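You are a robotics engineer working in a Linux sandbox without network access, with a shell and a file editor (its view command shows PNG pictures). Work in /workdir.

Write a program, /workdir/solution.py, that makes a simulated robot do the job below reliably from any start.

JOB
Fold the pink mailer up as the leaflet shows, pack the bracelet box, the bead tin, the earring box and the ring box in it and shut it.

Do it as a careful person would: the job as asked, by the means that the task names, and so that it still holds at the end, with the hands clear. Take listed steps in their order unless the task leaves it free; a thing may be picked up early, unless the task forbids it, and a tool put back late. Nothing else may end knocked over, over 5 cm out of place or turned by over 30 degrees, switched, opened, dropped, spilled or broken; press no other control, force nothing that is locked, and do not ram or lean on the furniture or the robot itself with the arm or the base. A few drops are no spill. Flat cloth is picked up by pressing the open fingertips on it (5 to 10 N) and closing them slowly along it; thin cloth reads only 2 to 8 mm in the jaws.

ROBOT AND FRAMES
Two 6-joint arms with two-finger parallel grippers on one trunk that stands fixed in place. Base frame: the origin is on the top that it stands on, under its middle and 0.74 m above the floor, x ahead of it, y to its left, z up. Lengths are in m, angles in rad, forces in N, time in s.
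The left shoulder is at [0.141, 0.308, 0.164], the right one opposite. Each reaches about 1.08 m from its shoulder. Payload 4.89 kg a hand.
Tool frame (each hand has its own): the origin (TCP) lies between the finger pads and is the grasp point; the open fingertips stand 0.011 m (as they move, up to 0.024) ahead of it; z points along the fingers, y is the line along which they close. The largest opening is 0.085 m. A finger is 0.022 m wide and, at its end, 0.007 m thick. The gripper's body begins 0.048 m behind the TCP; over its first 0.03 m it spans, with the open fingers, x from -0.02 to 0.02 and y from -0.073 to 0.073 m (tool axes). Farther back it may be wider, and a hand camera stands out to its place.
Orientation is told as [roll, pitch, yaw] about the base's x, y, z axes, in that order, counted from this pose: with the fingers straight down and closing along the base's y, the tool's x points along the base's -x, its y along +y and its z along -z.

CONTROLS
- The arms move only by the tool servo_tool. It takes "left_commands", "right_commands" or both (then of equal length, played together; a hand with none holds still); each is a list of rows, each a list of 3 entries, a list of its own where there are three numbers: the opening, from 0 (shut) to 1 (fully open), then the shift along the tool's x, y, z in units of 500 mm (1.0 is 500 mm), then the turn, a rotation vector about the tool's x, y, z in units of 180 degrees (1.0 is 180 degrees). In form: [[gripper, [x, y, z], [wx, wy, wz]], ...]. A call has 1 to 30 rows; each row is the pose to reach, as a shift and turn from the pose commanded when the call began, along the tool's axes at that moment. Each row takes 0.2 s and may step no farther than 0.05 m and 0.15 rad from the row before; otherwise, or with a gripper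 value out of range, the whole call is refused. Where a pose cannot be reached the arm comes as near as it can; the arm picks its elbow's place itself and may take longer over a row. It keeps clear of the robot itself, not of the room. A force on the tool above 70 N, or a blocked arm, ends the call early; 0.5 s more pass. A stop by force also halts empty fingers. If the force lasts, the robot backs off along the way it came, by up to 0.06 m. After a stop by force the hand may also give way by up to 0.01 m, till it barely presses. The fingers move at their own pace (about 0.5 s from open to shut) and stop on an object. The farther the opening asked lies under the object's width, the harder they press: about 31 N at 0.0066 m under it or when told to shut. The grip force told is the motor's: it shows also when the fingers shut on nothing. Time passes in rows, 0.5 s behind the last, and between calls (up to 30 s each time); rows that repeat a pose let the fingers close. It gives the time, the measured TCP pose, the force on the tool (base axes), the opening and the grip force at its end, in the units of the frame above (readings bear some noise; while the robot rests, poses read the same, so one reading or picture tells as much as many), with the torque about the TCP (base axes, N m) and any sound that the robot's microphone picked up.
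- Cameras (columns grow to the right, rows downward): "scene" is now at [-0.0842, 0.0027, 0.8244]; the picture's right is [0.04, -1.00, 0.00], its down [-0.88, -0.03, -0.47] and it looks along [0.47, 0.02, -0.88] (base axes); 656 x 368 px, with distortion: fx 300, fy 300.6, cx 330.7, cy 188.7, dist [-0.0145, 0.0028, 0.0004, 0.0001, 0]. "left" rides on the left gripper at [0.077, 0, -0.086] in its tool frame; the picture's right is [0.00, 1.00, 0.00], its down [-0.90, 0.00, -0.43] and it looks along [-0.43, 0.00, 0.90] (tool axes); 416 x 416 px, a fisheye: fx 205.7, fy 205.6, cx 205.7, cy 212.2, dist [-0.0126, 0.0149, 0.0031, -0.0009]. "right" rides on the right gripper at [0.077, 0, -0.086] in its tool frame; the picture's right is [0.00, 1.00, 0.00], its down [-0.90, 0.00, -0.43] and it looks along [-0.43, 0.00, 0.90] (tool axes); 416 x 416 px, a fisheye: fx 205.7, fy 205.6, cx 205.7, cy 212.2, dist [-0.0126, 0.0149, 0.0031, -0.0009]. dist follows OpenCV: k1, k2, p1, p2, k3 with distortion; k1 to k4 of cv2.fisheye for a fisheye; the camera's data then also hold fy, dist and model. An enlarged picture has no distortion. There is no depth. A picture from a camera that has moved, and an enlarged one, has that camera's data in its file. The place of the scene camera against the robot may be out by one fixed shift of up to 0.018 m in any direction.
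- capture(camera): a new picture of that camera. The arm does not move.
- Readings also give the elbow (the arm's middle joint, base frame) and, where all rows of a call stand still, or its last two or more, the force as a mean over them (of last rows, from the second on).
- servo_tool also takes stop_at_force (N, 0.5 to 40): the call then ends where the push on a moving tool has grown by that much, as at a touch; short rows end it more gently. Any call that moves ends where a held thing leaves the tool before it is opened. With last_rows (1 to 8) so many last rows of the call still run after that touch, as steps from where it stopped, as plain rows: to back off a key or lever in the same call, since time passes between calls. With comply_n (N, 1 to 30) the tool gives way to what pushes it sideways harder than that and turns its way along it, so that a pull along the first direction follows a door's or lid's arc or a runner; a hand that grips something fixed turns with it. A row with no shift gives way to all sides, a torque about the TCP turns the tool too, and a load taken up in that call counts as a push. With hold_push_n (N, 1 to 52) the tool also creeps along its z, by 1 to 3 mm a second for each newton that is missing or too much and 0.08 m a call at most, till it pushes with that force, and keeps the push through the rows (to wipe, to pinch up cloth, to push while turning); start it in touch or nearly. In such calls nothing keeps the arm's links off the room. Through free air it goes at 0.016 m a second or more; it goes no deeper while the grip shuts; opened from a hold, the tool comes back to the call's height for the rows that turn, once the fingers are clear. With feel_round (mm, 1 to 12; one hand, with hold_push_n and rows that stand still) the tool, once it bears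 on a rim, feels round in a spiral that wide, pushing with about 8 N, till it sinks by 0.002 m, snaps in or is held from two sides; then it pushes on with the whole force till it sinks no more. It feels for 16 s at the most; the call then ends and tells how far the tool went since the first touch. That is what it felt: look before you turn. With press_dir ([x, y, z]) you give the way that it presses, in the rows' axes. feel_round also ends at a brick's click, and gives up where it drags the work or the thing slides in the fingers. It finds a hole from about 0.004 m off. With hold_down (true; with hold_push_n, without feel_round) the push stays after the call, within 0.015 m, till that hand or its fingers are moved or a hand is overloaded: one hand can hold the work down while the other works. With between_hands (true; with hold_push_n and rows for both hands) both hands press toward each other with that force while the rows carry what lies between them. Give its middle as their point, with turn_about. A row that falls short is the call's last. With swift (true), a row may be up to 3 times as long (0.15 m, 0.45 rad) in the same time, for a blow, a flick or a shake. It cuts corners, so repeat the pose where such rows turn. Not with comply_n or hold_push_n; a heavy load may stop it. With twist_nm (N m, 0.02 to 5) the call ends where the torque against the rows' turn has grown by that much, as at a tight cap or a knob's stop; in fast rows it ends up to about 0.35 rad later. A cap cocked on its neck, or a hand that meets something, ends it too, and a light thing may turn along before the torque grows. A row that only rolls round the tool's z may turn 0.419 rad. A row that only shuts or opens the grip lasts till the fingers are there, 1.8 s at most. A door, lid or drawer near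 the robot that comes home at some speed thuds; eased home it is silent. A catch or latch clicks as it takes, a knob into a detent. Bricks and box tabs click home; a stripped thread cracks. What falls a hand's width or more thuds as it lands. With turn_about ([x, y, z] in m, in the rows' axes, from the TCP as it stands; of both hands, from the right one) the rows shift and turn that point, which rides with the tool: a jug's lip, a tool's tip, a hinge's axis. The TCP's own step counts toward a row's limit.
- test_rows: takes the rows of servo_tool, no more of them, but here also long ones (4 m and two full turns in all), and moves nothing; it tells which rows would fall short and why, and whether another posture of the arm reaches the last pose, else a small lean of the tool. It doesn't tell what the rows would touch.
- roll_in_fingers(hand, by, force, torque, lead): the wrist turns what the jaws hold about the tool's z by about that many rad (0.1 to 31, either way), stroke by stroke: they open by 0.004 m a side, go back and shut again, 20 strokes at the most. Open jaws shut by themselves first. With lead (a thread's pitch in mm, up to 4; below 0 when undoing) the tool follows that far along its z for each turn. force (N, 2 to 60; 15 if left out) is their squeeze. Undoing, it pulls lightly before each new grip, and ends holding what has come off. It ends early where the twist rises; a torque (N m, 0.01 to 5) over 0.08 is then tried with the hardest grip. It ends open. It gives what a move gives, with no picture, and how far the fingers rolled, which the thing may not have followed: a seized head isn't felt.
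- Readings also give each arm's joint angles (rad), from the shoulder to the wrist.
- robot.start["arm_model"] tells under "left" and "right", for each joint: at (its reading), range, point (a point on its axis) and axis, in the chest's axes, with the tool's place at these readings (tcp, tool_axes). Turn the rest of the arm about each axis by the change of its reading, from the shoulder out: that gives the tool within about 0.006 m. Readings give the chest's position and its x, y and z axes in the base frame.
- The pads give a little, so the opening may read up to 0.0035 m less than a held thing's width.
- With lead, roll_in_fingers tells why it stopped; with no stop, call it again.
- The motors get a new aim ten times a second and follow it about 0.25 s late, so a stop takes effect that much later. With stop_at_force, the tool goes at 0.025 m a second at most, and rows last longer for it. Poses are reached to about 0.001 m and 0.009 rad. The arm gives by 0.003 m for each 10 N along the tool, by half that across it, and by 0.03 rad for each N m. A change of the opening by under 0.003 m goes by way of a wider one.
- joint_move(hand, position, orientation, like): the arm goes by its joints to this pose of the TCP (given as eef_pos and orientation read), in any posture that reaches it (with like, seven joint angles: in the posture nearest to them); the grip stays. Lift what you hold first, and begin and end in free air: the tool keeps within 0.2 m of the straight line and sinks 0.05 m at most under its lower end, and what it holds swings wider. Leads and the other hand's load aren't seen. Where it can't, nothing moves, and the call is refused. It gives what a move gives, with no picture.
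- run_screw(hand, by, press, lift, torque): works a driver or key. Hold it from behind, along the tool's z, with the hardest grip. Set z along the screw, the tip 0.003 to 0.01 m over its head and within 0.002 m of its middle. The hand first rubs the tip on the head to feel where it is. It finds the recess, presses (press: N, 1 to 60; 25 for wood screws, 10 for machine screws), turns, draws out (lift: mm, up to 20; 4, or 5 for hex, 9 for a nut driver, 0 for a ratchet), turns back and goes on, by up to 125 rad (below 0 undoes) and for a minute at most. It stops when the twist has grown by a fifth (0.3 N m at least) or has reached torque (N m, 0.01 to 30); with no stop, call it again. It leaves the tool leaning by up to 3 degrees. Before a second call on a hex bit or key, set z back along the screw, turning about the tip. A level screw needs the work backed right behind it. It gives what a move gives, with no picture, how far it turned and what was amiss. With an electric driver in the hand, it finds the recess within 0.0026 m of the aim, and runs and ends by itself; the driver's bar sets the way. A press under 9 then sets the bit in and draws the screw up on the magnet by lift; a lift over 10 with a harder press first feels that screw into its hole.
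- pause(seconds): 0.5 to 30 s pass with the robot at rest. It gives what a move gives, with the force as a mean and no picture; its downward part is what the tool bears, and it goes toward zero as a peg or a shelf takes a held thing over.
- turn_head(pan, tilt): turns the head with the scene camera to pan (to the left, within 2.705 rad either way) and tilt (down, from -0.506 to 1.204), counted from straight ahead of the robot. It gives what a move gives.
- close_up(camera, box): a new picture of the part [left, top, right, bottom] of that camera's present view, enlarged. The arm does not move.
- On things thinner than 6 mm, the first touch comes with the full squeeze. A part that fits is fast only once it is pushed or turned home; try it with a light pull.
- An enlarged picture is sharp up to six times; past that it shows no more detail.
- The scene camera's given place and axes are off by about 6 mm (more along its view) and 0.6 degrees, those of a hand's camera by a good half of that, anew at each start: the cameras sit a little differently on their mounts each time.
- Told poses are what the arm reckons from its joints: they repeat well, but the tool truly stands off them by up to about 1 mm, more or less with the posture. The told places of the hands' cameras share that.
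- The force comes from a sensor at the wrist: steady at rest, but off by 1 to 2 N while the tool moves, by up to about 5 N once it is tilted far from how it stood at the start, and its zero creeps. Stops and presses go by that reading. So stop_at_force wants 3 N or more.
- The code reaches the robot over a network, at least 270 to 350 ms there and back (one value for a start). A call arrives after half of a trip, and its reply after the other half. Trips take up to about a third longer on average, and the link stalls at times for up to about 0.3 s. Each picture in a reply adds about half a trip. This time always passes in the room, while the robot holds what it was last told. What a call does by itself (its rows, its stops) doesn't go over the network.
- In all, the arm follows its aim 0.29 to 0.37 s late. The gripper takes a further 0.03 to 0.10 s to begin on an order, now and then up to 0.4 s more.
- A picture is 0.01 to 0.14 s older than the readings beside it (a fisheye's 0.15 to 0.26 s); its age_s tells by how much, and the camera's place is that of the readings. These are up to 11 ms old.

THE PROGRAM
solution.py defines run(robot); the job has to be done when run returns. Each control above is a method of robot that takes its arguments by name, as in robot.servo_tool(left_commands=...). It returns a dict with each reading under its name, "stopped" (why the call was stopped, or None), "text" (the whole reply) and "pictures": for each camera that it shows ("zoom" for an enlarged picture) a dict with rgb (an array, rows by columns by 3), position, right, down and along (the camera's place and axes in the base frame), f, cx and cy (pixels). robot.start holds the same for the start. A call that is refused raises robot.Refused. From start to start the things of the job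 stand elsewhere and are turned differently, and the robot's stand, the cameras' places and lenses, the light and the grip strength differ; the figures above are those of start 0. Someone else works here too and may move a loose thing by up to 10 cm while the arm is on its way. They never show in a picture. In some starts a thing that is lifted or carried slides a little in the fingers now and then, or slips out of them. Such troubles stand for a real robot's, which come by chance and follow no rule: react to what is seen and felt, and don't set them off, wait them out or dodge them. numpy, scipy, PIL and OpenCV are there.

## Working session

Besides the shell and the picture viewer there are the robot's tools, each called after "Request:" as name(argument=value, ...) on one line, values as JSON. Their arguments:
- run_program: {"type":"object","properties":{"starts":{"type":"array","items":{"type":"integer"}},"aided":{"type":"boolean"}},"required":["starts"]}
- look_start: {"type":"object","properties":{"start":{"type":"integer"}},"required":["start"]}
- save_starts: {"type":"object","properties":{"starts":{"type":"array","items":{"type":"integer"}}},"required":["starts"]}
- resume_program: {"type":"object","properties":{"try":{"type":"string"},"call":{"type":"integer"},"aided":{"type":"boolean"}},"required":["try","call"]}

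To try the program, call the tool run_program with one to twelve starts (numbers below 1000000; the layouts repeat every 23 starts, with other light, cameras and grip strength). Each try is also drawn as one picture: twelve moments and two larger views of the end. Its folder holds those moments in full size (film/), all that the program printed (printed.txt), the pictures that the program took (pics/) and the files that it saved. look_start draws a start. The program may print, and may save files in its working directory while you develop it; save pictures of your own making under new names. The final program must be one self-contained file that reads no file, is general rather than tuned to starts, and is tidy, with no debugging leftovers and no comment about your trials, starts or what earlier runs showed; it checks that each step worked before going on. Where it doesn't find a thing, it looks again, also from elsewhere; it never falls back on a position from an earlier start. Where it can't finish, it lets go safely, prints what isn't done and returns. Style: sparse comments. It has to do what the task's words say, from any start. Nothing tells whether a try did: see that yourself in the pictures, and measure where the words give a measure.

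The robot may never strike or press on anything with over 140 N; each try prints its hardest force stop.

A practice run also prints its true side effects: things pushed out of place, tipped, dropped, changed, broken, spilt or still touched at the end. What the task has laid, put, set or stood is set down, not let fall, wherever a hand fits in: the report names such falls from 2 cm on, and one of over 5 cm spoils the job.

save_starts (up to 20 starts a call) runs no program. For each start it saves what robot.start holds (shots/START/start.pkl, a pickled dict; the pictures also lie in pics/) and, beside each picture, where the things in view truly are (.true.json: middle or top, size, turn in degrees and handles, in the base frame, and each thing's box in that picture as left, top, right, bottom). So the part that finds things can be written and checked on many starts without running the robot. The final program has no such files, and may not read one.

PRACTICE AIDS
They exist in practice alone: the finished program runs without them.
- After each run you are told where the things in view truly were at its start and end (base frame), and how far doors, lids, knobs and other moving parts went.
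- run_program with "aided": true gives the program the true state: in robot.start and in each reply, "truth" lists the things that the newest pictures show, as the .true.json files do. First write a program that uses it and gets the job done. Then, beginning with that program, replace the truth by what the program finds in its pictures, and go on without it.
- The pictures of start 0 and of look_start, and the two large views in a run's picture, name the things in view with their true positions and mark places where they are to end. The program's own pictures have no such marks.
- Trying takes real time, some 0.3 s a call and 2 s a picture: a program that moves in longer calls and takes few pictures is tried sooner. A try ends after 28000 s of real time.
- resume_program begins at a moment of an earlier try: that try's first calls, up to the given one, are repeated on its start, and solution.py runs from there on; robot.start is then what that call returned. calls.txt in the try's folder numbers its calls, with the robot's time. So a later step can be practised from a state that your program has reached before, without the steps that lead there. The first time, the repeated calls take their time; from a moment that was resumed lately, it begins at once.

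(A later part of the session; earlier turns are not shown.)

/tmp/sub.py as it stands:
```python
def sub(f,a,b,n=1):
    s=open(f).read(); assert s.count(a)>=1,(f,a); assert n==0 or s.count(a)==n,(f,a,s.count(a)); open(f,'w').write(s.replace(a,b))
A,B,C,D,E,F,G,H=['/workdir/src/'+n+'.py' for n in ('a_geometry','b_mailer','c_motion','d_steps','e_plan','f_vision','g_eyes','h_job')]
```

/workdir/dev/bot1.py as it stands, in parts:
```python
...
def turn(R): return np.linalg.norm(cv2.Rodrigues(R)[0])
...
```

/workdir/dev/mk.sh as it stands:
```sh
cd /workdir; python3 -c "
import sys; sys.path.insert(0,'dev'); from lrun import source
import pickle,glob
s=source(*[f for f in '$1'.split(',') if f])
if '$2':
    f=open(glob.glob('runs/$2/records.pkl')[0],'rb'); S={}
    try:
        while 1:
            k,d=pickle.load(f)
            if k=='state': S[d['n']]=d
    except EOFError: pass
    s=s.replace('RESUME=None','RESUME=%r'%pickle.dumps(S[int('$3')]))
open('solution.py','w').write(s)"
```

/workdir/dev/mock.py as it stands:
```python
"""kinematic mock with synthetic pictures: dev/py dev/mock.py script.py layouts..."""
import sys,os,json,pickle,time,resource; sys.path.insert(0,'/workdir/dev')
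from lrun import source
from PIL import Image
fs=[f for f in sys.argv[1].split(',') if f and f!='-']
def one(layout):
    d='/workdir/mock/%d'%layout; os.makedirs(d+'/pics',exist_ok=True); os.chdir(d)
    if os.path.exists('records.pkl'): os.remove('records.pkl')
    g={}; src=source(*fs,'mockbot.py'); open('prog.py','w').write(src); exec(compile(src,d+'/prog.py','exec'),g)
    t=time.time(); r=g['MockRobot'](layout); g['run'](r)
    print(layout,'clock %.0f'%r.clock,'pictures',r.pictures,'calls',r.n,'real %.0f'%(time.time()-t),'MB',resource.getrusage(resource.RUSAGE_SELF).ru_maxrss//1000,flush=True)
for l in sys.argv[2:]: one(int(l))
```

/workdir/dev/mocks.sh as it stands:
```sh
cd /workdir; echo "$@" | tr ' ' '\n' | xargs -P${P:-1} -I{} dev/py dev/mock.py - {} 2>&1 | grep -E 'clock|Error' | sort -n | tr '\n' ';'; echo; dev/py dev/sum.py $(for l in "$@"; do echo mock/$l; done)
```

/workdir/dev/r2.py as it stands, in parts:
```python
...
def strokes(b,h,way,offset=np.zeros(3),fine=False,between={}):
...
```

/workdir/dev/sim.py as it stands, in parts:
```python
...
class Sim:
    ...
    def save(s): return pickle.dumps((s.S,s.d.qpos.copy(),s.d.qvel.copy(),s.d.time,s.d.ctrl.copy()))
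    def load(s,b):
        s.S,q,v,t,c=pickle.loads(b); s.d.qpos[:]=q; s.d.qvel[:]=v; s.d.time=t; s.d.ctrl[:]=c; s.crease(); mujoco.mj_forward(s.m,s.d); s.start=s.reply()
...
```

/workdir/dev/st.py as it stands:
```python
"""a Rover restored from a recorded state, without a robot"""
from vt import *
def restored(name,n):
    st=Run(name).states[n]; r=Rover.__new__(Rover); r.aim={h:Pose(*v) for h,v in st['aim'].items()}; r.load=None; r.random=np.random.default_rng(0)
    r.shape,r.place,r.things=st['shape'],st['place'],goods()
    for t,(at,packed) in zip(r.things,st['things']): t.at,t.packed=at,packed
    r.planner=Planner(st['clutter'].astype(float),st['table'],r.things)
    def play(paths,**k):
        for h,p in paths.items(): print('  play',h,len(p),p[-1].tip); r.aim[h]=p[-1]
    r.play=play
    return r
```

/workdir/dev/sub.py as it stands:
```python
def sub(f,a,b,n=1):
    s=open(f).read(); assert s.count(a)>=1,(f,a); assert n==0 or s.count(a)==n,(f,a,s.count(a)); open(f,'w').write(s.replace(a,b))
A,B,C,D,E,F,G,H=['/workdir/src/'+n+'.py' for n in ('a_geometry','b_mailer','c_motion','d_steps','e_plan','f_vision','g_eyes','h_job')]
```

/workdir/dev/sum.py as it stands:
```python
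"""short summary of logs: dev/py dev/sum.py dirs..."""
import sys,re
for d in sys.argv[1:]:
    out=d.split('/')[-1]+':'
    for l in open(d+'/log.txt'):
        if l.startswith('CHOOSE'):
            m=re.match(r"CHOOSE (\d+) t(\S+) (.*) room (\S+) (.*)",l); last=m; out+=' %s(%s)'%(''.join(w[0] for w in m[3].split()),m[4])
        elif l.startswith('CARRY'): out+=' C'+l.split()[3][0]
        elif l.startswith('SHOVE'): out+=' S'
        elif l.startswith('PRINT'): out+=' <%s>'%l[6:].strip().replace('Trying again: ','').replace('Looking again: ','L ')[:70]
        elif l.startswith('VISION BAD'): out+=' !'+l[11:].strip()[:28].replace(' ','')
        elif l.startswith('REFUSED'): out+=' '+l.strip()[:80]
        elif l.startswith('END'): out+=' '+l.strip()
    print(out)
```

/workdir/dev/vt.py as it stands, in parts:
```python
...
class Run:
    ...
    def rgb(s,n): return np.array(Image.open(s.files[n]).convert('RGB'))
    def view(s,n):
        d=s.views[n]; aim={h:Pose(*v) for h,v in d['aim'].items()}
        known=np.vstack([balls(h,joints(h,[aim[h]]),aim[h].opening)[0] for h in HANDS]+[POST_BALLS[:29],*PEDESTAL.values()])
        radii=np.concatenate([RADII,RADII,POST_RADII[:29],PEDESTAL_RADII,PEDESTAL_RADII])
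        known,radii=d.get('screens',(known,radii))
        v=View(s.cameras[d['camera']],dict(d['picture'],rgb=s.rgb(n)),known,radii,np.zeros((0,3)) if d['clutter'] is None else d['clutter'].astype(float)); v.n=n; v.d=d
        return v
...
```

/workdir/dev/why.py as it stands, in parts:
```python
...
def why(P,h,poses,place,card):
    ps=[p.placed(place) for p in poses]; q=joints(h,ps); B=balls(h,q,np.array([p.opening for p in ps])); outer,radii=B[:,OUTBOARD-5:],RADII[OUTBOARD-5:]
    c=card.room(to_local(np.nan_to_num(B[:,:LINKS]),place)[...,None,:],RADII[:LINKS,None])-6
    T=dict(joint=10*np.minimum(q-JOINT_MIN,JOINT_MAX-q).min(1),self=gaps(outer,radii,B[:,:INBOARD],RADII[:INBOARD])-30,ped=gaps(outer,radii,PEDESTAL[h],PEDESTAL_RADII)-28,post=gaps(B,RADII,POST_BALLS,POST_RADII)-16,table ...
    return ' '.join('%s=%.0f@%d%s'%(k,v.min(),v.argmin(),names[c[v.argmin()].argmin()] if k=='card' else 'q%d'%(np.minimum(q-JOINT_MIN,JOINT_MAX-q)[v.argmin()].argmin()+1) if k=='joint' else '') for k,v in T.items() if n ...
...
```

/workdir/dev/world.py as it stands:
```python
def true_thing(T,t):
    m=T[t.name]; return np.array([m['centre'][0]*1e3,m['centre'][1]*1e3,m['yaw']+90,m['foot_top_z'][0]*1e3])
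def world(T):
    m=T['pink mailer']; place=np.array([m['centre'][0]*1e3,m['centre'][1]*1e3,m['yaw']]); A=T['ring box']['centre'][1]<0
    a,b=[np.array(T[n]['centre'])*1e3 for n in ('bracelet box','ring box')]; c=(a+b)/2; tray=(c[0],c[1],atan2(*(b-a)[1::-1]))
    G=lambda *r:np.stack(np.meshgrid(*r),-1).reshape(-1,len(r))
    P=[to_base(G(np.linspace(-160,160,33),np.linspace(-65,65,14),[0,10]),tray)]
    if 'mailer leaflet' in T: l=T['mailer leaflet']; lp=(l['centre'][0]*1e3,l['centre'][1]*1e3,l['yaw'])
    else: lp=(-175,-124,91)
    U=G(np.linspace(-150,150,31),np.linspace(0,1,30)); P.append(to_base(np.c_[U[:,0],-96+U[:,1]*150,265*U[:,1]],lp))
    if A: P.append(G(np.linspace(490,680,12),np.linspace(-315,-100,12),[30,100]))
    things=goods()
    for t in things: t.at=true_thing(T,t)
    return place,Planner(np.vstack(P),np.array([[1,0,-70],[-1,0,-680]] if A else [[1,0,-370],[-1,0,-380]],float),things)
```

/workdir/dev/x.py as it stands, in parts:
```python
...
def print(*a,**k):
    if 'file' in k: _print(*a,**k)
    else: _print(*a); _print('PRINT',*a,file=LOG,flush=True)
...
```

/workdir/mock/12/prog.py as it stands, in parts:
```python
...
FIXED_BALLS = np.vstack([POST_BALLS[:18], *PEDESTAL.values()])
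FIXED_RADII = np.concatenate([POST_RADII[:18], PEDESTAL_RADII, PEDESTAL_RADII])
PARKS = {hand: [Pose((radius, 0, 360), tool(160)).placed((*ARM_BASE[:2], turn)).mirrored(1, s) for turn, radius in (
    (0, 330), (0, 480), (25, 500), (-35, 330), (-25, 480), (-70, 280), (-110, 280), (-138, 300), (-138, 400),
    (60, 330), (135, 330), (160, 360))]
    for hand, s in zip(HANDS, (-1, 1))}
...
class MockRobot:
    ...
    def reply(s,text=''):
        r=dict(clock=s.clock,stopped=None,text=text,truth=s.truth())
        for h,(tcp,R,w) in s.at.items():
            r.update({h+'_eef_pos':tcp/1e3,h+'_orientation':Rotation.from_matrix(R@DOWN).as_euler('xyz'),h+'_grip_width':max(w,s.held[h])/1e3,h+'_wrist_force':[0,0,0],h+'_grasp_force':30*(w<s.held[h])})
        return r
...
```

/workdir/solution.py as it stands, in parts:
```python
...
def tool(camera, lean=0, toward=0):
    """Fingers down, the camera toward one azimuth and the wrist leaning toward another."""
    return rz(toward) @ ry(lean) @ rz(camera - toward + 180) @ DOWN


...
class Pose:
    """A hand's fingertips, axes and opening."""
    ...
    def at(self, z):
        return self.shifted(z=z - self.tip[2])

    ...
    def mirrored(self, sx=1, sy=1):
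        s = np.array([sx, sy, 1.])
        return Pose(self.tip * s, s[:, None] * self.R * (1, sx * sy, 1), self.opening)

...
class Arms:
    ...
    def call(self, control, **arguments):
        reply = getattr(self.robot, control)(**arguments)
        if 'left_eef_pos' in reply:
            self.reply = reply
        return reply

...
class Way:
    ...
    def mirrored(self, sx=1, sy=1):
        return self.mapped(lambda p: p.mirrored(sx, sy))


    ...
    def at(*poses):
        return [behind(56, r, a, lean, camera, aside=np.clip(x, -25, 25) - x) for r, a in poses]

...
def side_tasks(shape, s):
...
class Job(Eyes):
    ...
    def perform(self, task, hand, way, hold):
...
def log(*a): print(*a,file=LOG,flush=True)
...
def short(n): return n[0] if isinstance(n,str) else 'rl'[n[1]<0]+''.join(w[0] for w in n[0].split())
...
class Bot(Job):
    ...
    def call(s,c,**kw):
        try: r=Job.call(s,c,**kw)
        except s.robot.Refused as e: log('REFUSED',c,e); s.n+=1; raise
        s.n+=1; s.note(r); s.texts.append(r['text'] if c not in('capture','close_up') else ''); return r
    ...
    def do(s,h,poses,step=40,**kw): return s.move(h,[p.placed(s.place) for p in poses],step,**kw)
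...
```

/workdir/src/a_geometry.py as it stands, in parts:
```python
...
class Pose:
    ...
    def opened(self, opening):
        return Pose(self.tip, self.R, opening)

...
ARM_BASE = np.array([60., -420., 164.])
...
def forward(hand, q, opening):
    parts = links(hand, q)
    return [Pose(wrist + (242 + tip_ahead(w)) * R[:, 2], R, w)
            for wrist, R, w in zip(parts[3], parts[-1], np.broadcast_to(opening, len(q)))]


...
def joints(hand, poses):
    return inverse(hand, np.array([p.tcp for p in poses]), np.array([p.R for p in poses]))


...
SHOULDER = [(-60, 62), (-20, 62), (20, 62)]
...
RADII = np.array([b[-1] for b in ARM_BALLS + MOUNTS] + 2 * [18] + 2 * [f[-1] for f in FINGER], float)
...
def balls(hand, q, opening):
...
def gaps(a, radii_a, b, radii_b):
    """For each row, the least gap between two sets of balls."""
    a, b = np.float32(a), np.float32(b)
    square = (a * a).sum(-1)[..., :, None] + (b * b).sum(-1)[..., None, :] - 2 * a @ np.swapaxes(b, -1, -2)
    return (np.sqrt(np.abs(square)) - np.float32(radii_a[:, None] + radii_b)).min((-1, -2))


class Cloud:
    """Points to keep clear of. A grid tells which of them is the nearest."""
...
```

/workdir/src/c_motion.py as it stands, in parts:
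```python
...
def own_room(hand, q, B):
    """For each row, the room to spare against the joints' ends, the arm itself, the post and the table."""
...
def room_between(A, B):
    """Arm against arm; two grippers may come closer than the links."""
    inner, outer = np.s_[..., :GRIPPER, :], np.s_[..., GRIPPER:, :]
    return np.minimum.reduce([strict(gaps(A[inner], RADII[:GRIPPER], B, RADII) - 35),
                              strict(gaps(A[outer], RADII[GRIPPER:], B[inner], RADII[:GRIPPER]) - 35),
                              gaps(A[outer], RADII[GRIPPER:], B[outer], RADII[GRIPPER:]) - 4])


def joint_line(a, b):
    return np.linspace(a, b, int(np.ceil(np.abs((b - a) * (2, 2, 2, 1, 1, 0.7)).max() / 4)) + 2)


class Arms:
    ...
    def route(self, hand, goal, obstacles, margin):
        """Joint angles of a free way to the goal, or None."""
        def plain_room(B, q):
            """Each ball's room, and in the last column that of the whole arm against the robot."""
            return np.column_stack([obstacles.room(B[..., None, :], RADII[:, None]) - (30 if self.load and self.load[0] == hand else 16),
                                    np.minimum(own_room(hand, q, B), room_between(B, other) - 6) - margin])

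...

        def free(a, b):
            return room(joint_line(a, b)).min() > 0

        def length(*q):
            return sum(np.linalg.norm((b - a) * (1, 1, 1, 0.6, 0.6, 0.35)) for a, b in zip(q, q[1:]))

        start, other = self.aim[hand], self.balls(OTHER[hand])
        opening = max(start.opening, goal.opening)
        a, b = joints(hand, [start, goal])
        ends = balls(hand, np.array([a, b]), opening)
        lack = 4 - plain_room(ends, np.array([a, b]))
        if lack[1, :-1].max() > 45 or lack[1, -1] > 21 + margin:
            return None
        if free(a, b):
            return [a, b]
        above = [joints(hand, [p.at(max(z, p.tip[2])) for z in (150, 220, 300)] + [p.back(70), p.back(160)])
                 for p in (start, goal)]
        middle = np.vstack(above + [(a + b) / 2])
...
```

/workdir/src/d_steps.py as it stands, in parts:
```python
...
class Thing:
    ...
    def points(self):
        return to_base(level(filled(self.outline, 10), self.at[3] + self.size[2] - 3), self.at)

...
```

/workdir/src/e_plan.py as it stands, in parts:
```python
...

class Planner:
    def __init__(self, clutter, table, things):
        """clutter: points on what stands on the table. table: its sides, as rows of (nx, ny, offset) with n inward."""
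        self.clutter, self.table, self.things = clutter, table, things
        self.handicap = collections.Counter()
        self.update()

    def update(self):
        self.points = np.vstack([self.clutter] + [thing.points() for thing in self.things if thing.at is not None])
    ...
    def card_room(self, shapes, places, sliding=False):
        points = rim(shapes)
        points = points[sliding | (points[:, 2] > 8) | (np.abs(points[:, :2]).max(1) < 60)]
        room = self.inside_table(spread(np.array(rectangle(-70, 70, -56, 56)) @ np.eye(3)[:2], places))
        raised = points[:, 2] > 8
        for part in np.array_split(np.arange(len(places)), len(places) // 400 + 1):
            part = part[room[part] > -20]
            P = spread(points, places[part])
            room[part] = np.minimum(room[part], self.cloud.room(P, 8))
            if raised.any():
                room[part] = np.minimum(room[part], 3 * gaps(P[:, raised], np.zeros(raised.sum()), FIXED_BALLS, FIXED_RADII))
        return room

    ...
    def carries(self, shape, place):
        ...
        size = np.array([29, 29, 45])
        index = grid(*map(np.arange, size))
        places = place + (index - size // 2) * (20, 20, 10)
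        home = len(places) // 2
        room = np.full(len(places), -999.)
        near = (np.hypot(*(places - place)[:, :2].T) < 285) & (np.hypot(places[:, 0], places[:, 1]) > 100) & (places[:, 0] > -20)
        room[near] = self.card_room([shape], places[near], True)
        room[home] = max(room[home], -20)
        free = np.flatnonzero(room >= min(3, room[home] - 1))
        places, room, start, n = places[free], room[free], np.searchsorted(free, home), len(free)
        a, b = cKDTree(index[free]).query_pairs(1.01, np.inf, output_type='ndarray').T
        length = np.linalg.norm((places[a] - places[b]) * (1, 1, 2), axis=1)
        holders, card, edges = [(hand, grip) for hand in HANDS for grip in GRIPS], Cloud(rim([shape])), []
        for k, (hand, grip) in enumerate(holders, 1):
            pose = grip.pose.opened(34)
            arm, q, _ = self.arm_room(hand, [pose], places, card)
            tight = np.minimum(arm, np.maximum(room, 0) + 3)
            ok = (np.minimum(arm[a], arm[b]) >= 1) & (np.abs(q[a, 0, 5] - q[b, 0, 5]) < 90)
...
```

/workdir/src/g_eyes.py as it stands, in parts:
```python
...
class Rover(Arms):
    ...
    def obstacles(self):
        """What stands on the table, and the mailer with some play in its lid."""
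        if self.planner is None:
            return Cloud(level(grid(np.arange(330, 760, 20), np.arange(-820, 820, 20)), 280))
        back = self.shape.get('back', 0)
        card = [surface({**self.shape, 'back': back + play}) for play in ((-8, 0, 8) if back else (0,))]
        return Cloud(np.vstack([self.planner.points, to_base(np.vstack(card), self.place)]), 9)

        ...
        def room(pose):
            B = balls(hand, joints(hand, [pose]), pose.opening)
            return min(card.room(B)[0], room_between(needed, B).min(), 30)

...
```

```bash
cd /workdir; sed -i 's/^    r.play=play/    r.play=play; r.settle=lambda hand: None/' dev/st.py; cat > /tmp/d.py <<'EOF'
from st import *
from why import why
r=restored('039_start32',141)
h='left'; a,b=joints(h,[r.aim[h],PARKS[h][0]]); q=joint_line(a,b); B=balls(h,q,r.aim[h].opening)
print(r.aim[h].opening,a,b); print(own_room(h,q,B).round()[::4]); print(r.obstacles().room(B).round()[::4]); print(room_between(B,r.balls('right')).round()[::4])
print(why(r.planner,h,forward(h,q,r.aim[h].opening),(0,0,0),Cloud(np.array([[900,900,0.]]))))
for i,p in enumerate(PARKS[h]):
    w=r.route(h,p.opened(r.aim[h].opening),r.obstacles(),0); print(i,w and len(w))
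EOF
dev/py /tmp/d.py
```

```text
0.0 [-138.6  -33.   107.4   74.4   90.    -8.6] [-24.  -25.4 103.9  78.5  90.   -4. ]
[62. 62. 58. 52. 52. 57. 62. 62. 62. 62. 62. 62. 62. 62. 62.]
[139. 133. 128. 122. 107.  87.  64.  45.  32.  20.  14.  17.  28.  42.  56.]
[433. 403. 374. 348. 326. 308. 295. 287. 285. 277. 262. 253. 250. 254. 263.]

0 None
1 None
2 None
3 2
4 None
5 2
6 2
7 2
8 2
9 None
10 None
11 None
```

```bash
cd /tmp; cat > /tmp/e3.py <<'EOF'
from sub import *
sub(C,'''            return np.column_stack([obstacles.room(B[..., None, :], RADII[:, None]) - (30 if self.load and self.load[0] == hand else 16),
''','''            return np.column_stack([obstacles.room(B[..., None, :], RADII[:, None]) - berth,
''')
sub(C,'''        opening = max(start.opening, goal.opening)
''','''        opening = max(start.opening, goal.opening)
        berth = np.where(np.arange(len(RADII)) < len(SHOULDER), 2, 30 if self.load and self.load[0] == hand else 16)
''')
sub(E,'''                room[part] = np.minimum(room[part], 3 * gaps(P[:, raised], np.zeros(raised.sum()), FIXED_BALLS, FIXED_RADII))
''','''                fixed = 3 * gaps(P[:, raised], np.zeros(raised.sum()), FIXED_BALLS, FIXED_RADII)
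                room[part] = np.minimum.reduce([room[part], fixed, np.maximum(past_shoulders(P[:, raised]), 3.5)])
''')
sub(E,'''class Planner:''','''def past_shoulders(points):
    """For each row of points, the room that they leave to the shoulders as these turn."""
    out = np.hypot(points[..., 0] - ARM_BASE[0], np.abs(points[..., 1]) + ARM_BASE[1])
    return np.hypot(np.maximum(out - 158, 0), points[..., 2] - ARM_BASE[2]).min(-1) - 72


class Planner:''')
sub(E,'''        free = np.flatnonzero(room >= min(3, room[home] - 1))
''','''        free = np.flatnonzero(room >= np.minimum(3, room[home] - 4 + 3 * np.abs(index - size // 2).max(1)))
''')
sub(E,'''        points = points[sliding | (points[:, 2] > 8) | (np.abs(points[:, :2]).max(1) < 60)]
''','''        points = points[sliding | (points[:, 2] > 8) | (np.abs(points[:, :2]).max(1) < 60)]
        berth = 8 + sliding * 0.03 * np.hypot(points[:, 0], points[:, 1])
''')
sub(E,"self.cloud.room(P, 8))","self.cloud.room(P, berth))")
EOF
python3 e3.py; cd /workdir; dev/py dev/show.py 039_start32 $(dev/py - <<'EOF' 2>/dev/null
EOF
) 2>/dev/null; cat dev/show.py dev/py; sed -n 1,23p runs/039_start32/log.txt | cut -c1-160
```

```text
"""dev/py dev/show.py run n n n ... -> /tmp/m.png"""
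from vt import *
R=Run(sys.argv[1]); ims=[]
for n in sys.argv[2:]:
    n=int(n); n=min(R.views,key=lambda k:abs(k-n)); im=R.rgb(n); k=520/max(im.shape[:2]); im=cv2.resize(im,None,fx=k,fy=k,interpolation=cv2.INTER_AREA if k<1 else cv2.INTER_CUBIC)
    pad=np.zeros((520,520,3),np.uint8); pad[:im.shape[0],:im.shape[1]]=im; cv2.putText(pad,'%d %s'%(n,R.views[n]['camera']),(5,18),0,.6,(255,255,0),2); ims.append(pad)
while len(ims)%3 and len(ims)>3: ims.append(0*pad)
Image.fromarray(np.vstack([np.hstack(ims[i:i+3]) for i in range(0,len(ims),3)])).save('/tmp/m.png')
#!/bin/bash
cd ${AT:-/workdir}; PYTHONPATH=$PYTHONPATH:/workdir/dev OMP_NUM_THREADS=1 OPENBLAS_NUM_THREADS=1 exec python3 "$@"
  2 t3/4/0 begin [0 0 0 0]  | l[472.3 -39.5 380. ] F[ 0.  -0.8  0.6] w85 r[ 468.7 -561.7  380.4] F[ 0.9  0.5 -0.2] w85
  3 t8/11/0 travel [0 0 0 0]  | l[156.  682.3 359.8] F[1.3 0.1 1.5] w85
  4 t12/17/0 travel [0 0 0 0]  | r[ 155.9 -682.7  360.2] F[ 0.1 -0.1  0.8] w85
  map tray [ 326.2 -397.7  224.6] error [ 43.2 -70.7   1.6]
VISION BAD tray
  map leaflet [486.4 156.3 260.4] error [ 4.4 -9.7 -0.6]
  7 t21/51/4 travel [2 2 1 0]  | l[ 16.2 128.8 192. ] F[1.1 2.  0.5] w85
  9 t25/68/4 travel [2 2 1 0]  | l[ 23.4  97.  202.1] F[ 0.3  0.9 -0.4] w85
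  11 t28/84/4 travel [2 2 1 0]  | l[ -14.8 -215.2  360.9] F[0.1 0.5 1.2] w85
  13 t36/100/4 travel [2 2 1 0]  | r[ 37.8  88.3 201.7] F[ 0.4 -0.  -0.7] w85
  15 t40/120/4 travel [2 2 1 0]  | r[ 44.8  55.4 204.5] F[ 0.9  0.2 -0.8] w85
  map tray [ 281.3 -324.9   43.6] error [-1.7  2.1  0.6]
  map leaflet [484.1 167.1 260.7] error [ 2.1  1.1 -0.3]
CALIBRATE 16 t40/139/6 place [ 43.5 179.4 273. ] error [-0.5  1.5  0. ] views [('s', 6), ('l', 8), ('l', 10), ('r', 14), ('r', 16)] met [1384. 1287. 1545. 1406.
  mounts {'left': array([ 3.2,  0.6,  1.3,  0.4,  0.2, -0.1]), 'right': array([ 4.4, -2.3,  0.1,  0.3,  0.3,  0.2]), 'scene': array([-12.6,   0.9,  26.4,   0.2,
  18 t52/159/7 travel [-1 1 1 0]  | r[866.9  67.8 360.5] F[-0.2  0.8  0.2] w85
  20 t59/171/7 travel [-1 1 1 0]  | l[-497.3  138.5  360.1] F[0.4 1.3 0.1] w85
  spot scene 21 bracelet box [ 198.5 -237.6  131.1    6.2] error [-0.5  0.4  0.1  0.2]
  spot scene 21 bead tin [ 252.1 -293.5    0.     5.9] error [ 0.1  0.5  0.  -0.1]
  spot scene 21 earring box [ 306.5 -351.9   47.8    5.9] error [-0.5  0.1  0.8 -0.1]
  spot scene 21 ring box [ 344.4 -390.5   43.1    6. ] error [-17.6  19.5   4.1   0. ]
VISION BAD thing
CHOOSE 21 t59/182/8 front wall room -5 ('left', 0, 0, 'Press')
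```

```bash
cd /workdir; cat > /tmp/d.py <<'EOF'
from vt import *
ims=[]
for name,ns in (('039_start32',(5,21)),('039_start60',(20,))):
    R=Run(name)
    for n in ns:
        v=R.view(n); im=R.rgb(n).copy(); im[v.hidden]=im[v.hidden]*0.6; k=640/max(im.shape[:2]); im=cv2.resize(im,None,fx=k,fy=k); pad=np.zeros((480,640,3),np.uint8); pad[:min(480,im.shape[0]),:im.shape[1]]=im[:480]; ims.append(pad)
Image.fromarray(np.hstack(ims)).save('/tmp/m.png')
EOF
dev/py /tmp/d.py; grep -n "spot\|mounts" runs/039_start60/log.txt | cut -c1-200
```

```text
14:  mounts {'left': array([ 1.2,  2.1,  2.6, -0. , -0.2,  0.4]), 'right': array([1.1, 1. , 2.5, 0.2, 0.1, 0.3]), 'scene': array([-10.5,  16.7,   0.3,  -0.3,   0.4,   0.4])}
17:  spot scene 20 bracelet box [248.4 264.7  -6.5   5.9] error [ 4.4 -2.3 -0.5 -0.1]
18:  spot scene 20 bead tin [172.6 270.7   0.    5.9] error [ 5.6 -1.3  0.  -0.1]
19:  spot scene 20 earring box [ 94.  277.8  -0.9   5.9] error [ 6.  -1.2 -0.9 -0.1]
21:  spot scene 20 ring box [ 14.6 285.8  -8.1   6. ] error [ 6.6  0.8 -0.1 -0. ]
```

View /tmp/m.png

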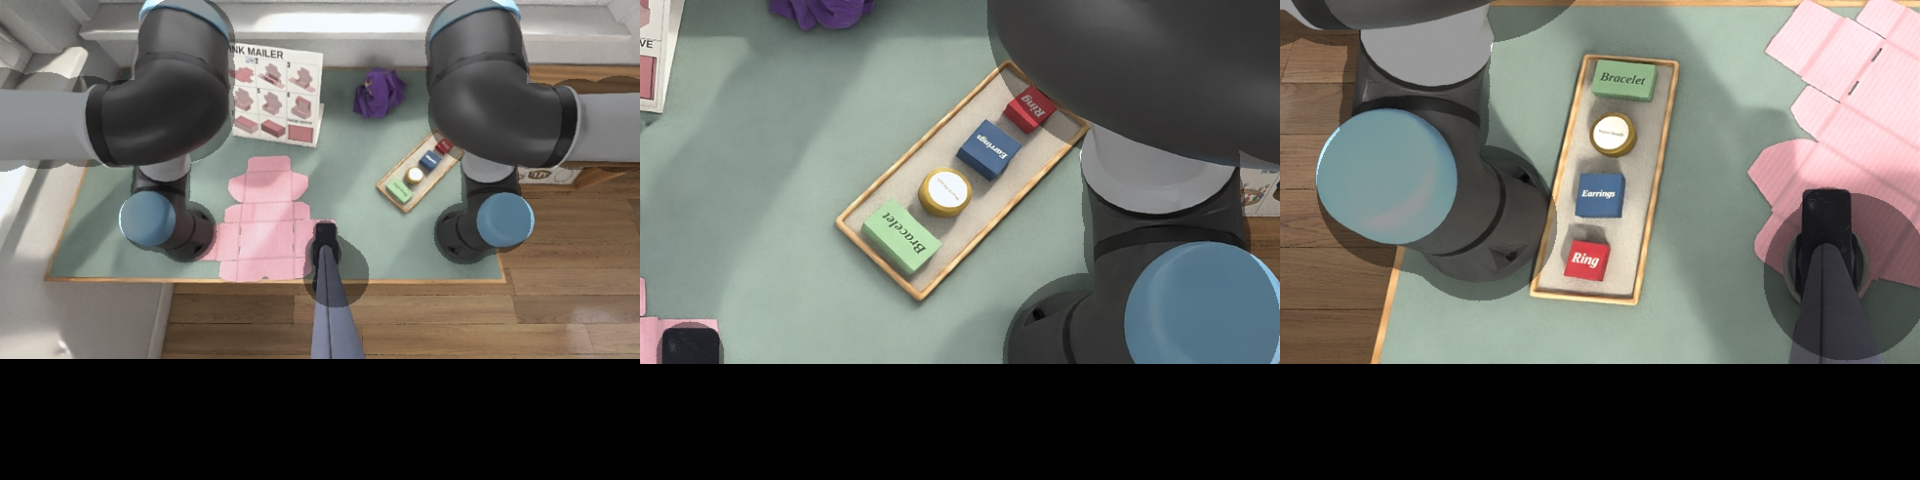

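```bash
cd /workdir; for s in 24 74; do echo == $s; grep -n -B9 -A7 "slipped" runs/039_start$s/log.txt | cut -c1-170 | grep -v "^.*CONFIRM\|LOCATE"; done; ls runs/039_start24; tail -5 runs/039_start24/printed.txt
```

```text
== 24
391-  425 t967/2654/94 pack [-0 1 1 -0]  | r[241.9 214.4  13.2] F[0.2 0.4 0.5] w70
392-  426 t970/2657/94 grip [-0 1 1 -0]  | r[241.4 215.4  14. ] F[-0.2 -0.5  0. ] w51
393-    TRUTH moved earring box [ 285. -185.   17.] -> [ 285. -185.  123.] 102.0 0
394-  427 t972/2662/94 pack [-0 1 1 -0]  | r[242.  214.8 115.3] F[ 0.4  0.1 -0.1] w51
395-    TRUTH moved earring box [ 285. -185.  123.] -> [280. -47.  11.] -83.0 0
396-  429 t980/2675/94 travel [-0 1 1 -0]  | l[-398.2 -452.4  360.2] F[-0.1  0.   0.8] w55 r[-32.8  -0.1 113.2] F[-0.7 -0.2 -0.4] w45
397-    > heard: thud
398-    > stopped in row 13 (right hand): the held thing left the tool; the commanded pose is now the measured one
399-  429 t980/2675/94 travel [-0 1 1 -0]  | l[-398.2 -452.4  360.2] F[-0.1  0.   0.8] w55 r[-32.8  -0.1 113.2] F[-0.7 -0.2 -0.4] w45
400:PRINT Trying again: the earring box slipped from the fingers
401-  432 t983/2691/95 travel [-0 1 1 -0]  | l[-478.6 -304.3  359.8] F[-0.2 -0.4  0.5] w55
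402-    > left hand out of reach, approached as far as the arm can: row 5 (row 5: the arm would meet the other arm; short by 0.025 m and 0.087 rad)
403-VISION BAD locate a move fell short: out of reach
405-  433 t984/2693/95 travel [-0 1 1 -0]  | l[-478.5 -304.5  359.8] F[-0.1 -0.2  0.3] w55
406-    > left hand out of reach, approached as far as the arm can: row 1 (row 1: the arm would meet the other arm; short by 0.024 m and 0.087 rad)
407-PRINT Trying again: a move fell short: out of reach
== 74
374-  408 t954/2725/108 travel [1 1 1 -0]  | l[443.1 163.2 115.6] F[-0.5  0.7  0.4] w74
375-  spot left 409 bead tin [ 230.7 -283.9    0.     5.6] error [-1.3  1.1  0.  -0.4]
376-  410 t956/2737/109 pack [1 1 1 -0]  | l[445.1 161.9  40.1] F[-0.7  0.4  0.1] w74
377-  411 t958/2740/109 pack [1 1 1 -0]  | l[444.7 161.6  18. ] F[-0.5  0.8  0. ] w74
378-  412 t960/2743/109 grip [1 1 1 -0]  | l[444.7 161.6  19.4] F[-0.2  0.5 -0.9] w55
379-  414 t964/2748/109 pack [1 1 1 -0]  | l[445.  159.9 115.6] F[-0.5  0.8 -0.1] w49 r[271.3 395.  359.8] F[-0.3 -0.3 -0.3] w55
380-    > stopped in row 4 (left hand): the held thing left the tool; the commanded pose is now the measured one
381-  414 t964/2748/109 pack [1 1 1 -0]  | l[445.  159.9 115.6] F[-0.5  0.8 -0.1] w49 r[271.3 395.  359.8] F[-0.3 -0.3 -0.3] w55
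382-  416 t971/2759/109 travel [1 1 1 -0]  | l[ 30.6   0.7 114.8] F[-0.2  0.3 -0.2] w49
383:PRINT Trying again: the bead tin slipped from the fingers
385-  419 t977/2778/109 travel [0 1 1 -0]  | l[-426.4 -264.9  359.2] F[-0.2  0.7  0. ] w49
386-  420 t981/2784/109 travel [0 1 1 -0]  | r[844.6 237.1 360.1] F[-0.1 -0.1 -0.1] w55
387-  spot scene 421 bead tin [ 234.5 -278.8    0.     5.9] error [ 0.5  2.2  0.  -0.1]
388-CHOOSE 421 t981/2789/109 bead tin room 25 ('left', 0)
389-  422 t985/2793/110 travel [0 1 1 -0]  | r[903.8 -82.3 360.1] F[ 0.2 -0.3 -0.5] w55
390-  425 t997/2810/110 travel [0 1 1 -0]  | l[439.1 161.3 114.8] F[-1.1  0.4 -0.3] w74
calls.txt
film
film.png
log.txt
pics
printed.txt
records.pkl
solution.py
Trying again: a move fell short: out of reach
Trying again: a move fell short: out of reach
Trying again: a move fell short: out of reach
Trying again: a move fell short: out of reach
FAILED the earring box would not go
```

```bash
cd /workdir; cat > dev/lk.py <<'EOF'
def ang(b,tag):
    b.call('capture',camera='scene'); b.call('capture',camera='right')
    log('   ANG',tag,{short(n):(v,b.n-b.age.get(n,0)) for n,v in b.angles.items() if n in (('outer',-1),('top',-1),('inner',-1),'front','back')},b.T['pink mailer'])
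def script(b):
    task=side_tasks(b.shape,-1)[3]; way=task.ways[0]; hold=task.holds[0]
    shut=Pose((83.3,0,24),tool(-90)).mirrored(-1)
    k=[i for i,s in enumerate(way.strokes) if s.kind=='locked'][0]
    follow=b.follow
    def mine(hand,strokes):
        follow(hand,strokes[:k-1]); ang(b,'closed')
        b.do(hand,[shut.at(16)],3); ang(b,'16')
        b.do(hand,[shut.at(9)],3); ang(b,'9')
        for w in (3.2,6.4,10):
            b.do(hand,2*[shut.at(9).opened(w)],3); ang(b,'w%g'%w); log(b.reply['left_grasp_force'])
        follow(hand,strokes[k:],0); ang(b,'end')
        return 0
    b.follow=mine
    b.perform(task,'left',way,hold)
EOF
cat dev/lrun.py | head -20; bash dev/mk.sh dev/lk.py 039_start8 261; grep -c "" solution.py; grep -n "^26[01]" runs/039_start8/calls.txt
```

```text
import sys,time,glob; sys.path.insert(0,'/workdir/dev')
def source(*fs): return ''.join(open(f).read() for f in sorted(glob.glob('/workdir/src/*.py'))+['/workdir/dev/'+f for f in ('x.py','world.py')+fs])
def load(*fs):
    g={}; exec(compile(source(*fs),'prog','exec'),g); return g
def film(s,tags,eye=(0.4,-0.35,0.35),**k):
    ims=[]
    def hook(t):
        if tags is None or any(t.startswith(x) for x in tags): ims.append(s.view(eye,t,**k))
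    return ims,hook
if __name__=='__main__':
    from sim import Sim; from cam import montage
    eye=eval(sys.argv[4]) if len(sys.argv)>4 else (0.15,-0.5,0.3)
    g=load(*sys.argv[1].split(',')); s=Sim(int(sys.argv[2]),mu_pad=0.6,free=True); ims,hook=film(s,sys.argv[3].split(','),eye,at=(0.03,0.0,0.08),w=320,h=260,f=480)
    try: g['run'](s,hook)
    finally:
        if ims: montage(ims[-24:],4,'/workdir/m1.png')
2036
260:260 625.2 s capture
261:261 625.6 s captureTraceback (most recent call last):
  File "<string>", line 4, in <module>
    s=source(*[f for f in 'dev/lk.py'.split(',') if f])
  File "/workdir/dev/lrun.py", line 2, in source
    def source(*fs): return ''.join(open(f).read() for f in sorted(glob.glob('/workdir/src/*.py'))+['/workdir/dev/'+f for f in ('x.py','world.py')+fs])
                            ~~~~~~~^^^^^^^^^^^^^^^^^^^^^^^^^^^^^^^^^^^^^^^^^^^^^^^^^^^^^^^^^^^^^^^^^^^^^^^^^^^^^^^^^^^^^^^^^^^^^^^^^^^^^^^^^^^^^^^^^^^^
  File "/workdir/dev/lrun.py", line 2, in <genexpr>
    def source(*fs): return ''.join(open(f).read() for f in sorted(glob.glob('/workdir/src/*.py'))+['/workdir/dev/'+f for f in ('x.py','world.py')+fs])
                                    ~~~~^^^
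FileNotFoundError: [Errno 2] No such file or directory: '/workdir/dev/dev/lk.py'
```

```bash
cd /workdir; sed -i 's/^    task=side_tasks/    b.begin(); task=side_tasks/' dev/lk.py; bash dev/mk.sh lk.py 039_start8 261; python3 -c "import ast;ast.parse(open('solution.py').read())"; (P=1 bash dev/mocks.sh 9 7 > mocks2.log 2>&1 &)
```

```text
(no output)
```

Request:
resume_program(try="039_start8", call=261, aided=true)

```text
start 8: the program ran to its end; ended at 683 s after 41 calls; force stops 1, the hardest at 70 N; side effects: none; picture: runs/040_start8/film.png
truly, at the start (base frame, m): pink mailer middle [0.234, -0.122, 0.001], turned 89.0 degrees; bracelet box middle [0.261, 0.361, 0.016], turned -18.0 degrees; pink mailer inside top [0.23, -0.122, 0.002], turned 89.0 degrees; bead tin middle [0.24, 0.287, 0.018], turned -21.0 degrees; earring box middle [0.217, 0.21, 0.018], turned -12.0 degrees; ring box middle [0.195, 0.134, 0.018], turned -20.0 degrees; pink mailer right front ear middle [0.321, -0.015, 0.001], turned to -0.0 degrees (shut 90.0, open 0.0); pink mailer front wall middle [0.321, -0.123, 0.001], turned to -0.0 degrees (shut 90.0, open 0.0); pink mailer right outer wall middle [0.236, -0.005, 0.001], turned to 0.1 degrees (shut 90.0, open 0.0); pink mailer right wall top middle [0.236, 0.028, 0.001], turned to -0.1 degrees (shut 90.0, open 0.0); pink mailer right inner wall middle [0.236, 0.061, 0.001], turned to -0.1 degrees (shut 90.0, open 0.0); pink mailer left front ear middle [0.318, -0.231, 0.001], turned to -0.0 degrees (shut 90.0, open 0.0); order tray middle [0.227, 0.244, 0.007], turned -16.0 degrees; pink mailer right back ear middle [0.15, -0.013, 0.001], turned to 0.0 degrees (shut 90.0, open 0.0); pink mailer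 left outer wall middle [0.233, -0.239, 0.001], turned to -0.0 degrees (shut 90.0, open 0.0); pink mailer back wall middle [0.147, -0.121, 0.001], turned to 0.0 degrees (shut 90.0, open 0.0)
truly, at the end (base frame, m): pink mailer middle [0.283, -0.169, 0.001], turned -70.0 degrees; bracelet box middle [0.267, 0.366, 0.016], turned -12.0 degrees; pink mailer inside top [0.286, -0.168, 0.002], turned -70.0 degrees; bead tin middle [0.254, 0.29, 0.017], turned -15.0 degrees; earring box middle [0.24, 0.211, 0.017], turned -6.0 degrees; ring box middle [0.226, 0.133, 0.017], turned -14.0 degrees; pink mailer right lid wing middle [0.399, -0.234, 0.109], turned to 0.1 degrees (shut 90.0, open 0.0); pink mailer right inner wall middle [0.338, -0.319, 0.064], turned to 1.1 degrees (shut 90.0, open 0.0); pink mailer tuck flap middle [0.408, -0.123, 0.176], turned to 0.3 degrees (shut 90.0, open 0.0); pink mailer right wall top middle [0.33, -0.296, 0.042], turned to 1.1 degrees (shut 90.0, open 0.0); pink mailer lid middle [0.363, -0.139, 0.108], turned to -36.4 degrees (shut 90.0, open 0.0); pink mailer right outer wall middle [0.321, -0.272, 0.021], turned to 39.7 degrees (shut 90.0, open 0.0); pink mailer right front ear middle [0.282, -0.261, 0.032], turned to 85.6 degrees (shut 90.0, open 0.0); pink mailer right back ear middle [0.34, -0.236, 0.03], turned to 90.8 degrees (shut 90.0, open 0.0); order tray middle [0.246, 0.246, 0.006], turned -10.0 degrees; pink mailer back wall middle [0.334, -0.15, 0.032], turned to 91.2 degrees (shut 90.0, open 0.0)
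truly, parts that move: pink mailer right front ear turns from 90 (shut) to 0 (open) degrees: -0 at the start, -20.8 to 144.6 on the way, 85.6 at the end; pink mailer front wall turns from 90 (shut) to 0 (open) degrees: -0 at the start, -0 to 146.7 on the way, 87.4 at the end; pink mailer right outer wall turns from 90 (shut) to 0 (open) degrees: 0.1 at the start, -0.3 to 87.4 on the way, 39.7 at the end; pink mailer right wall top turns from 90 (shut) to 0 (open) degrees: -0.1 at the start, -0.1 to 11.2 on the way, 1.1 at the end; pink mailer right inner wall turns from 90 (shut) to 0 (open) degrees: -0.1 at the start, -0.1 to 10.7 on the way, 1.1 at the end; pink mailer left front ear turns from 90 (shut) to 0 (open) degrees: -0 at the start, -20.8 to 147.8 on the way, 89.5 at the end; pink mailer right back ear turns from 90 (shut) to 0 (open) degrees: 0 at the start, -19.7 to 154 on the way, 90.8 at the end; pink mailer left outer wall turns from 90 (shut) to 0 (open) degrees: -0 at the start, -0 to 90.4 on the way, 89.6 at the end
```

```bash
cd /workdir; cut -c1-230 runs/040_start8/log.txt; cat runs/040_start8/printed.txt; cat mocks2.log | cut -c1-300
```

```text
LOCATE 265 t626/21/0 place [ 282.2 -169.   -69.7] error [ 0.5 -1.5 -0.3] views [('s', 263), ('l', 264), ('r', 265)] met [1187.  573.  555.] missed [ 0.  8. 60.] doubt [0.3 0.4 0.1] | wrong rfe=11 | true rfe=86 f=88 ro=40 lfe=88 rb
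  266 t630/23/1 travel [1 -2 1 -0] rfe=86 f=88 ro=40 lfe=88 rbe=91 lo=40 b=68 lbe=88 l=-37 | r[ 91.5  46.6 118.8] F[ 0.5  0.1 -0.2] w0
  267 t634/28/1 travel [1 -2 1 -0]  | l[-260.8    0.2   94.1] F[-0.6  0.6 -0.2] w50
CONFIRM 269 t634/39/1 place [ 282.2 -168.5  -69.7] error [ 1.  -1.6 -0.3] views [('s', 263), ('l', 264), ('r', 265), ('l', 268), ('r', 269)] met [1187.  574.  563.  578.  756.] missed [  0.   8.  53.   9. 128.] doubt [0.2 0.3 0.1]
  270 t637/42/1 brace [1 -2 1 -0]  | r[83.4 57.8 69.4] F[0.6 0.5 0. ] w0
  271 t640/48/1 brace [1 -1 2 -0]1 b=91 | r[83.7 34.  59.7] F[-0.4 -1.9  7.4] w0
  272 t643/53/1 follow [1 -1 2 -0]1 lo=48 lt=2 li=2 | l[-187.7   -0.    47.4] F[-0.5  1.5  0.1] w50
  273 t645/58/1 follow [2 0 1 -0] lo=86 lt=4 li=3 | l[-117.9   -0.3   81.1] F[-0.7  0.9 -0.9] w50
  274 t647/62/1 follow [3 -0 1 -0] lfe=90 rbe=93 lo=90 lbe=90 lt=64 li=11 | l[-69.7   0.1  63.7] F[-1.3  1.4  0.5] w42
  275 t649/65/1 follow [3 -0 1 -0] lo=88 lt=93 li=21 | l[-69.9   0.1  46.2] F[0.3 1.1 1.3] w36
  276 t653/74/1 follow [0 -0 2 -0] rbe=91 lo=90 lt=72 li=108 | l[-83.1   0.2  23.2] F[ 3.3  1.7 -1.6] w6
   ANG closed {'f': (87.6, 7), 'lo': (89.8, 0), 'b': (91.1, 6), 'lt': (72.2, 0), 'li': (108.0, 0)} {'name': 'pink mailer', 'centre': [0.282, -0.169, 0.002], 'size': [0.171, 0.112, 0.002], 'yaw': -70.0, 'tilt': 0, 'foot_top_z': [0.
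  279 t655/89/1 do [0 -0 1 -0]  | l[-83.3   0.2  22.1] F[-4.8 -0.8 14.5] w6
   ANG 16 {'f': (87.6, 10), 'lo': (89.9, 0), 'b': (91.1, 9), 'lt': (72.4, 0), 'li': (107.9, 0)} {'name': 'pink mailer', 'centre': [0.282, -0.169, 0.001], 'size': [0.171, 0.112, 0.002], 'yaw': -70.0, 'tilt': 0, 'foot_top_z': [0.0, 
  282 t658/104/1 do [0 -0 1 -0]  | l[-83.    0.3  22.1] F[-9.8 -1.4 32.7] w6
   ANG 9 {'f': (87.6, 13), 'lo': (90.1, 0), 'b': (91.1, 12), 'lt': (72.9, 0), 'li': (107.4, 0)} {'name': 'pink mailer', 'centre': [0.282, -0.169, 0.001], 'size': [0.171, 0.112, 0.002], 'yaw': -70.0, 'tilt': 0, 'foot_top_z': [0.0, 
  285 t660/120/1 do [1 1 1 -0] lt=90 li=90 | l[-82.7   0.6  16.5] F[-1.3 -0.3 17.6] w6
    > heard: click, click
   ANG w3.2 {'f': (87.6, 16), 'lo': (89.8, 0), 'b': (91.1, 15), 'lt': (90.2, 0), 'li': (90.2, 0)} {'name': 'pink mailer', 'centre': [0.283, -0.169, 0.001], 'size': [0.171, 0.112, 0.002], 'yaw': -70.0, 'tilt': 0, 'foot_top_z': [0.0
13.4
  288 t664/138/1 do [1 1 1 -0]  | l[-83.2  -0.2   9.3] F[1.5 0.1 1.4] w6
   ANG w6.4 {'f': (87.6, 19), 'lo': (89.7, 0), 'b': (91.1, 18), 'lt': (90.2, 0), 'li': (90.2, 0)} {'name': 'pink mailer', 'centre': [0.283, -0.169, 0.001], 'size': [0.171, 0.112, 0.002], 'yaw': -70.0, 'tilt': 0, 'foot_top_z': [0.0
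1.9
  291 t666/152/1 do [1 1 1 -0]  | l[-83.6  -0.2   8.9] F[-0.   0.2 -0.3] w10
   ANG w10 {'f': (87.6, 22), 'lo': (89.7, 0), 'b': (91.1, 21), 'lt': (90.2, 0), 'li': (90.2, 0)} {'name': 'pink mailer', 'centre': [0.283, -0.169, 0.001], 'size': [0.171, 0.112, 0.002], 'yaw': -70.0, 'tilt': 0, 'foot_top_z': [0.0,
0.0
  294 t668/168/1 follow [1 1 1 -0]  | l[-83.5  -0.3  20.2] F[ 0.2  0.6 -0.5] w40
  295 t670/171/1 follow [1 1 1 -0]  | l[-83.5  -0.1 100. ] F[ 0.3  0.5 -0.8] w40
   ANG end {'f': (87.6, 26), 'lo': (89.6, 0), 'b': (91.1, 25), 'lt': (90.1, 0), 'li': (90.2, 0)} {'name': 'pink mailer', 'centre': [0.283, -0.169, 0.001], 'size': [0.171, 0.112, 0.002], 'yaw': -70.0, 'tilt': 0, 'foot_top_z': [0.0,
  298 t672/187/1 let_go [1 1 1 -0]  | r[ 92.   25.1 116.1] F[ 0.2  0.  -0.1] w0
END 298 t672/187/1
  299 t674/189/1 back_off [1 1 1 -0]  | l[-83.6  -0.1 119.9] F[-0.2  0.1 -0.7] w40
  300 t675/190/1 back_off [1 1 1 -0]  | r[ 95.1  22.  135.3] F[ 0.3 -0.1 -0.4] w0
  301 t679/195/1 travel [1 1 1 -0]  | l[-513.5  307.3  359.8] F[ 0.7  0.2 -0.3] w40
  302 t683/201/2 travel [1 1 1 -0]  | r[274.3  13.5 359.2] F[ 0.   0.3 -0.2] w0
7 clock 157 pictures 28 calls 77 real 41 MB 238;9 clock 827 pictures 116 calls 420 real 85 MB 288;
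9: !thing !thing fw(-20) S fw(4) bw(-20) Cl bw(4) rbe(-20) Cr rbe(24) rfe(2) lbe(-20) Cr lbe(16) lfe(15) low(13) row(-20) Cr row(20) liw(14) riw(14) lw(14) rw(22) t(24) bb(15) bt(25) eb(25) rb(25) l(-20) Cr l(10) <The mailer is folded, packed and shut.> END 417 t815/85/76
7: fw(-20) S fw(11) bw(-20) Cr bw(-12) <found no place for the back wall> bw(-12) <found no place for the back wall> bw(-12) <found no place for the back wall> bw(-13) <found no place for the back wall> bw(-12) <found no place for the back wall> <FAILED the back wall would not go> END 74 t138/40/38
```

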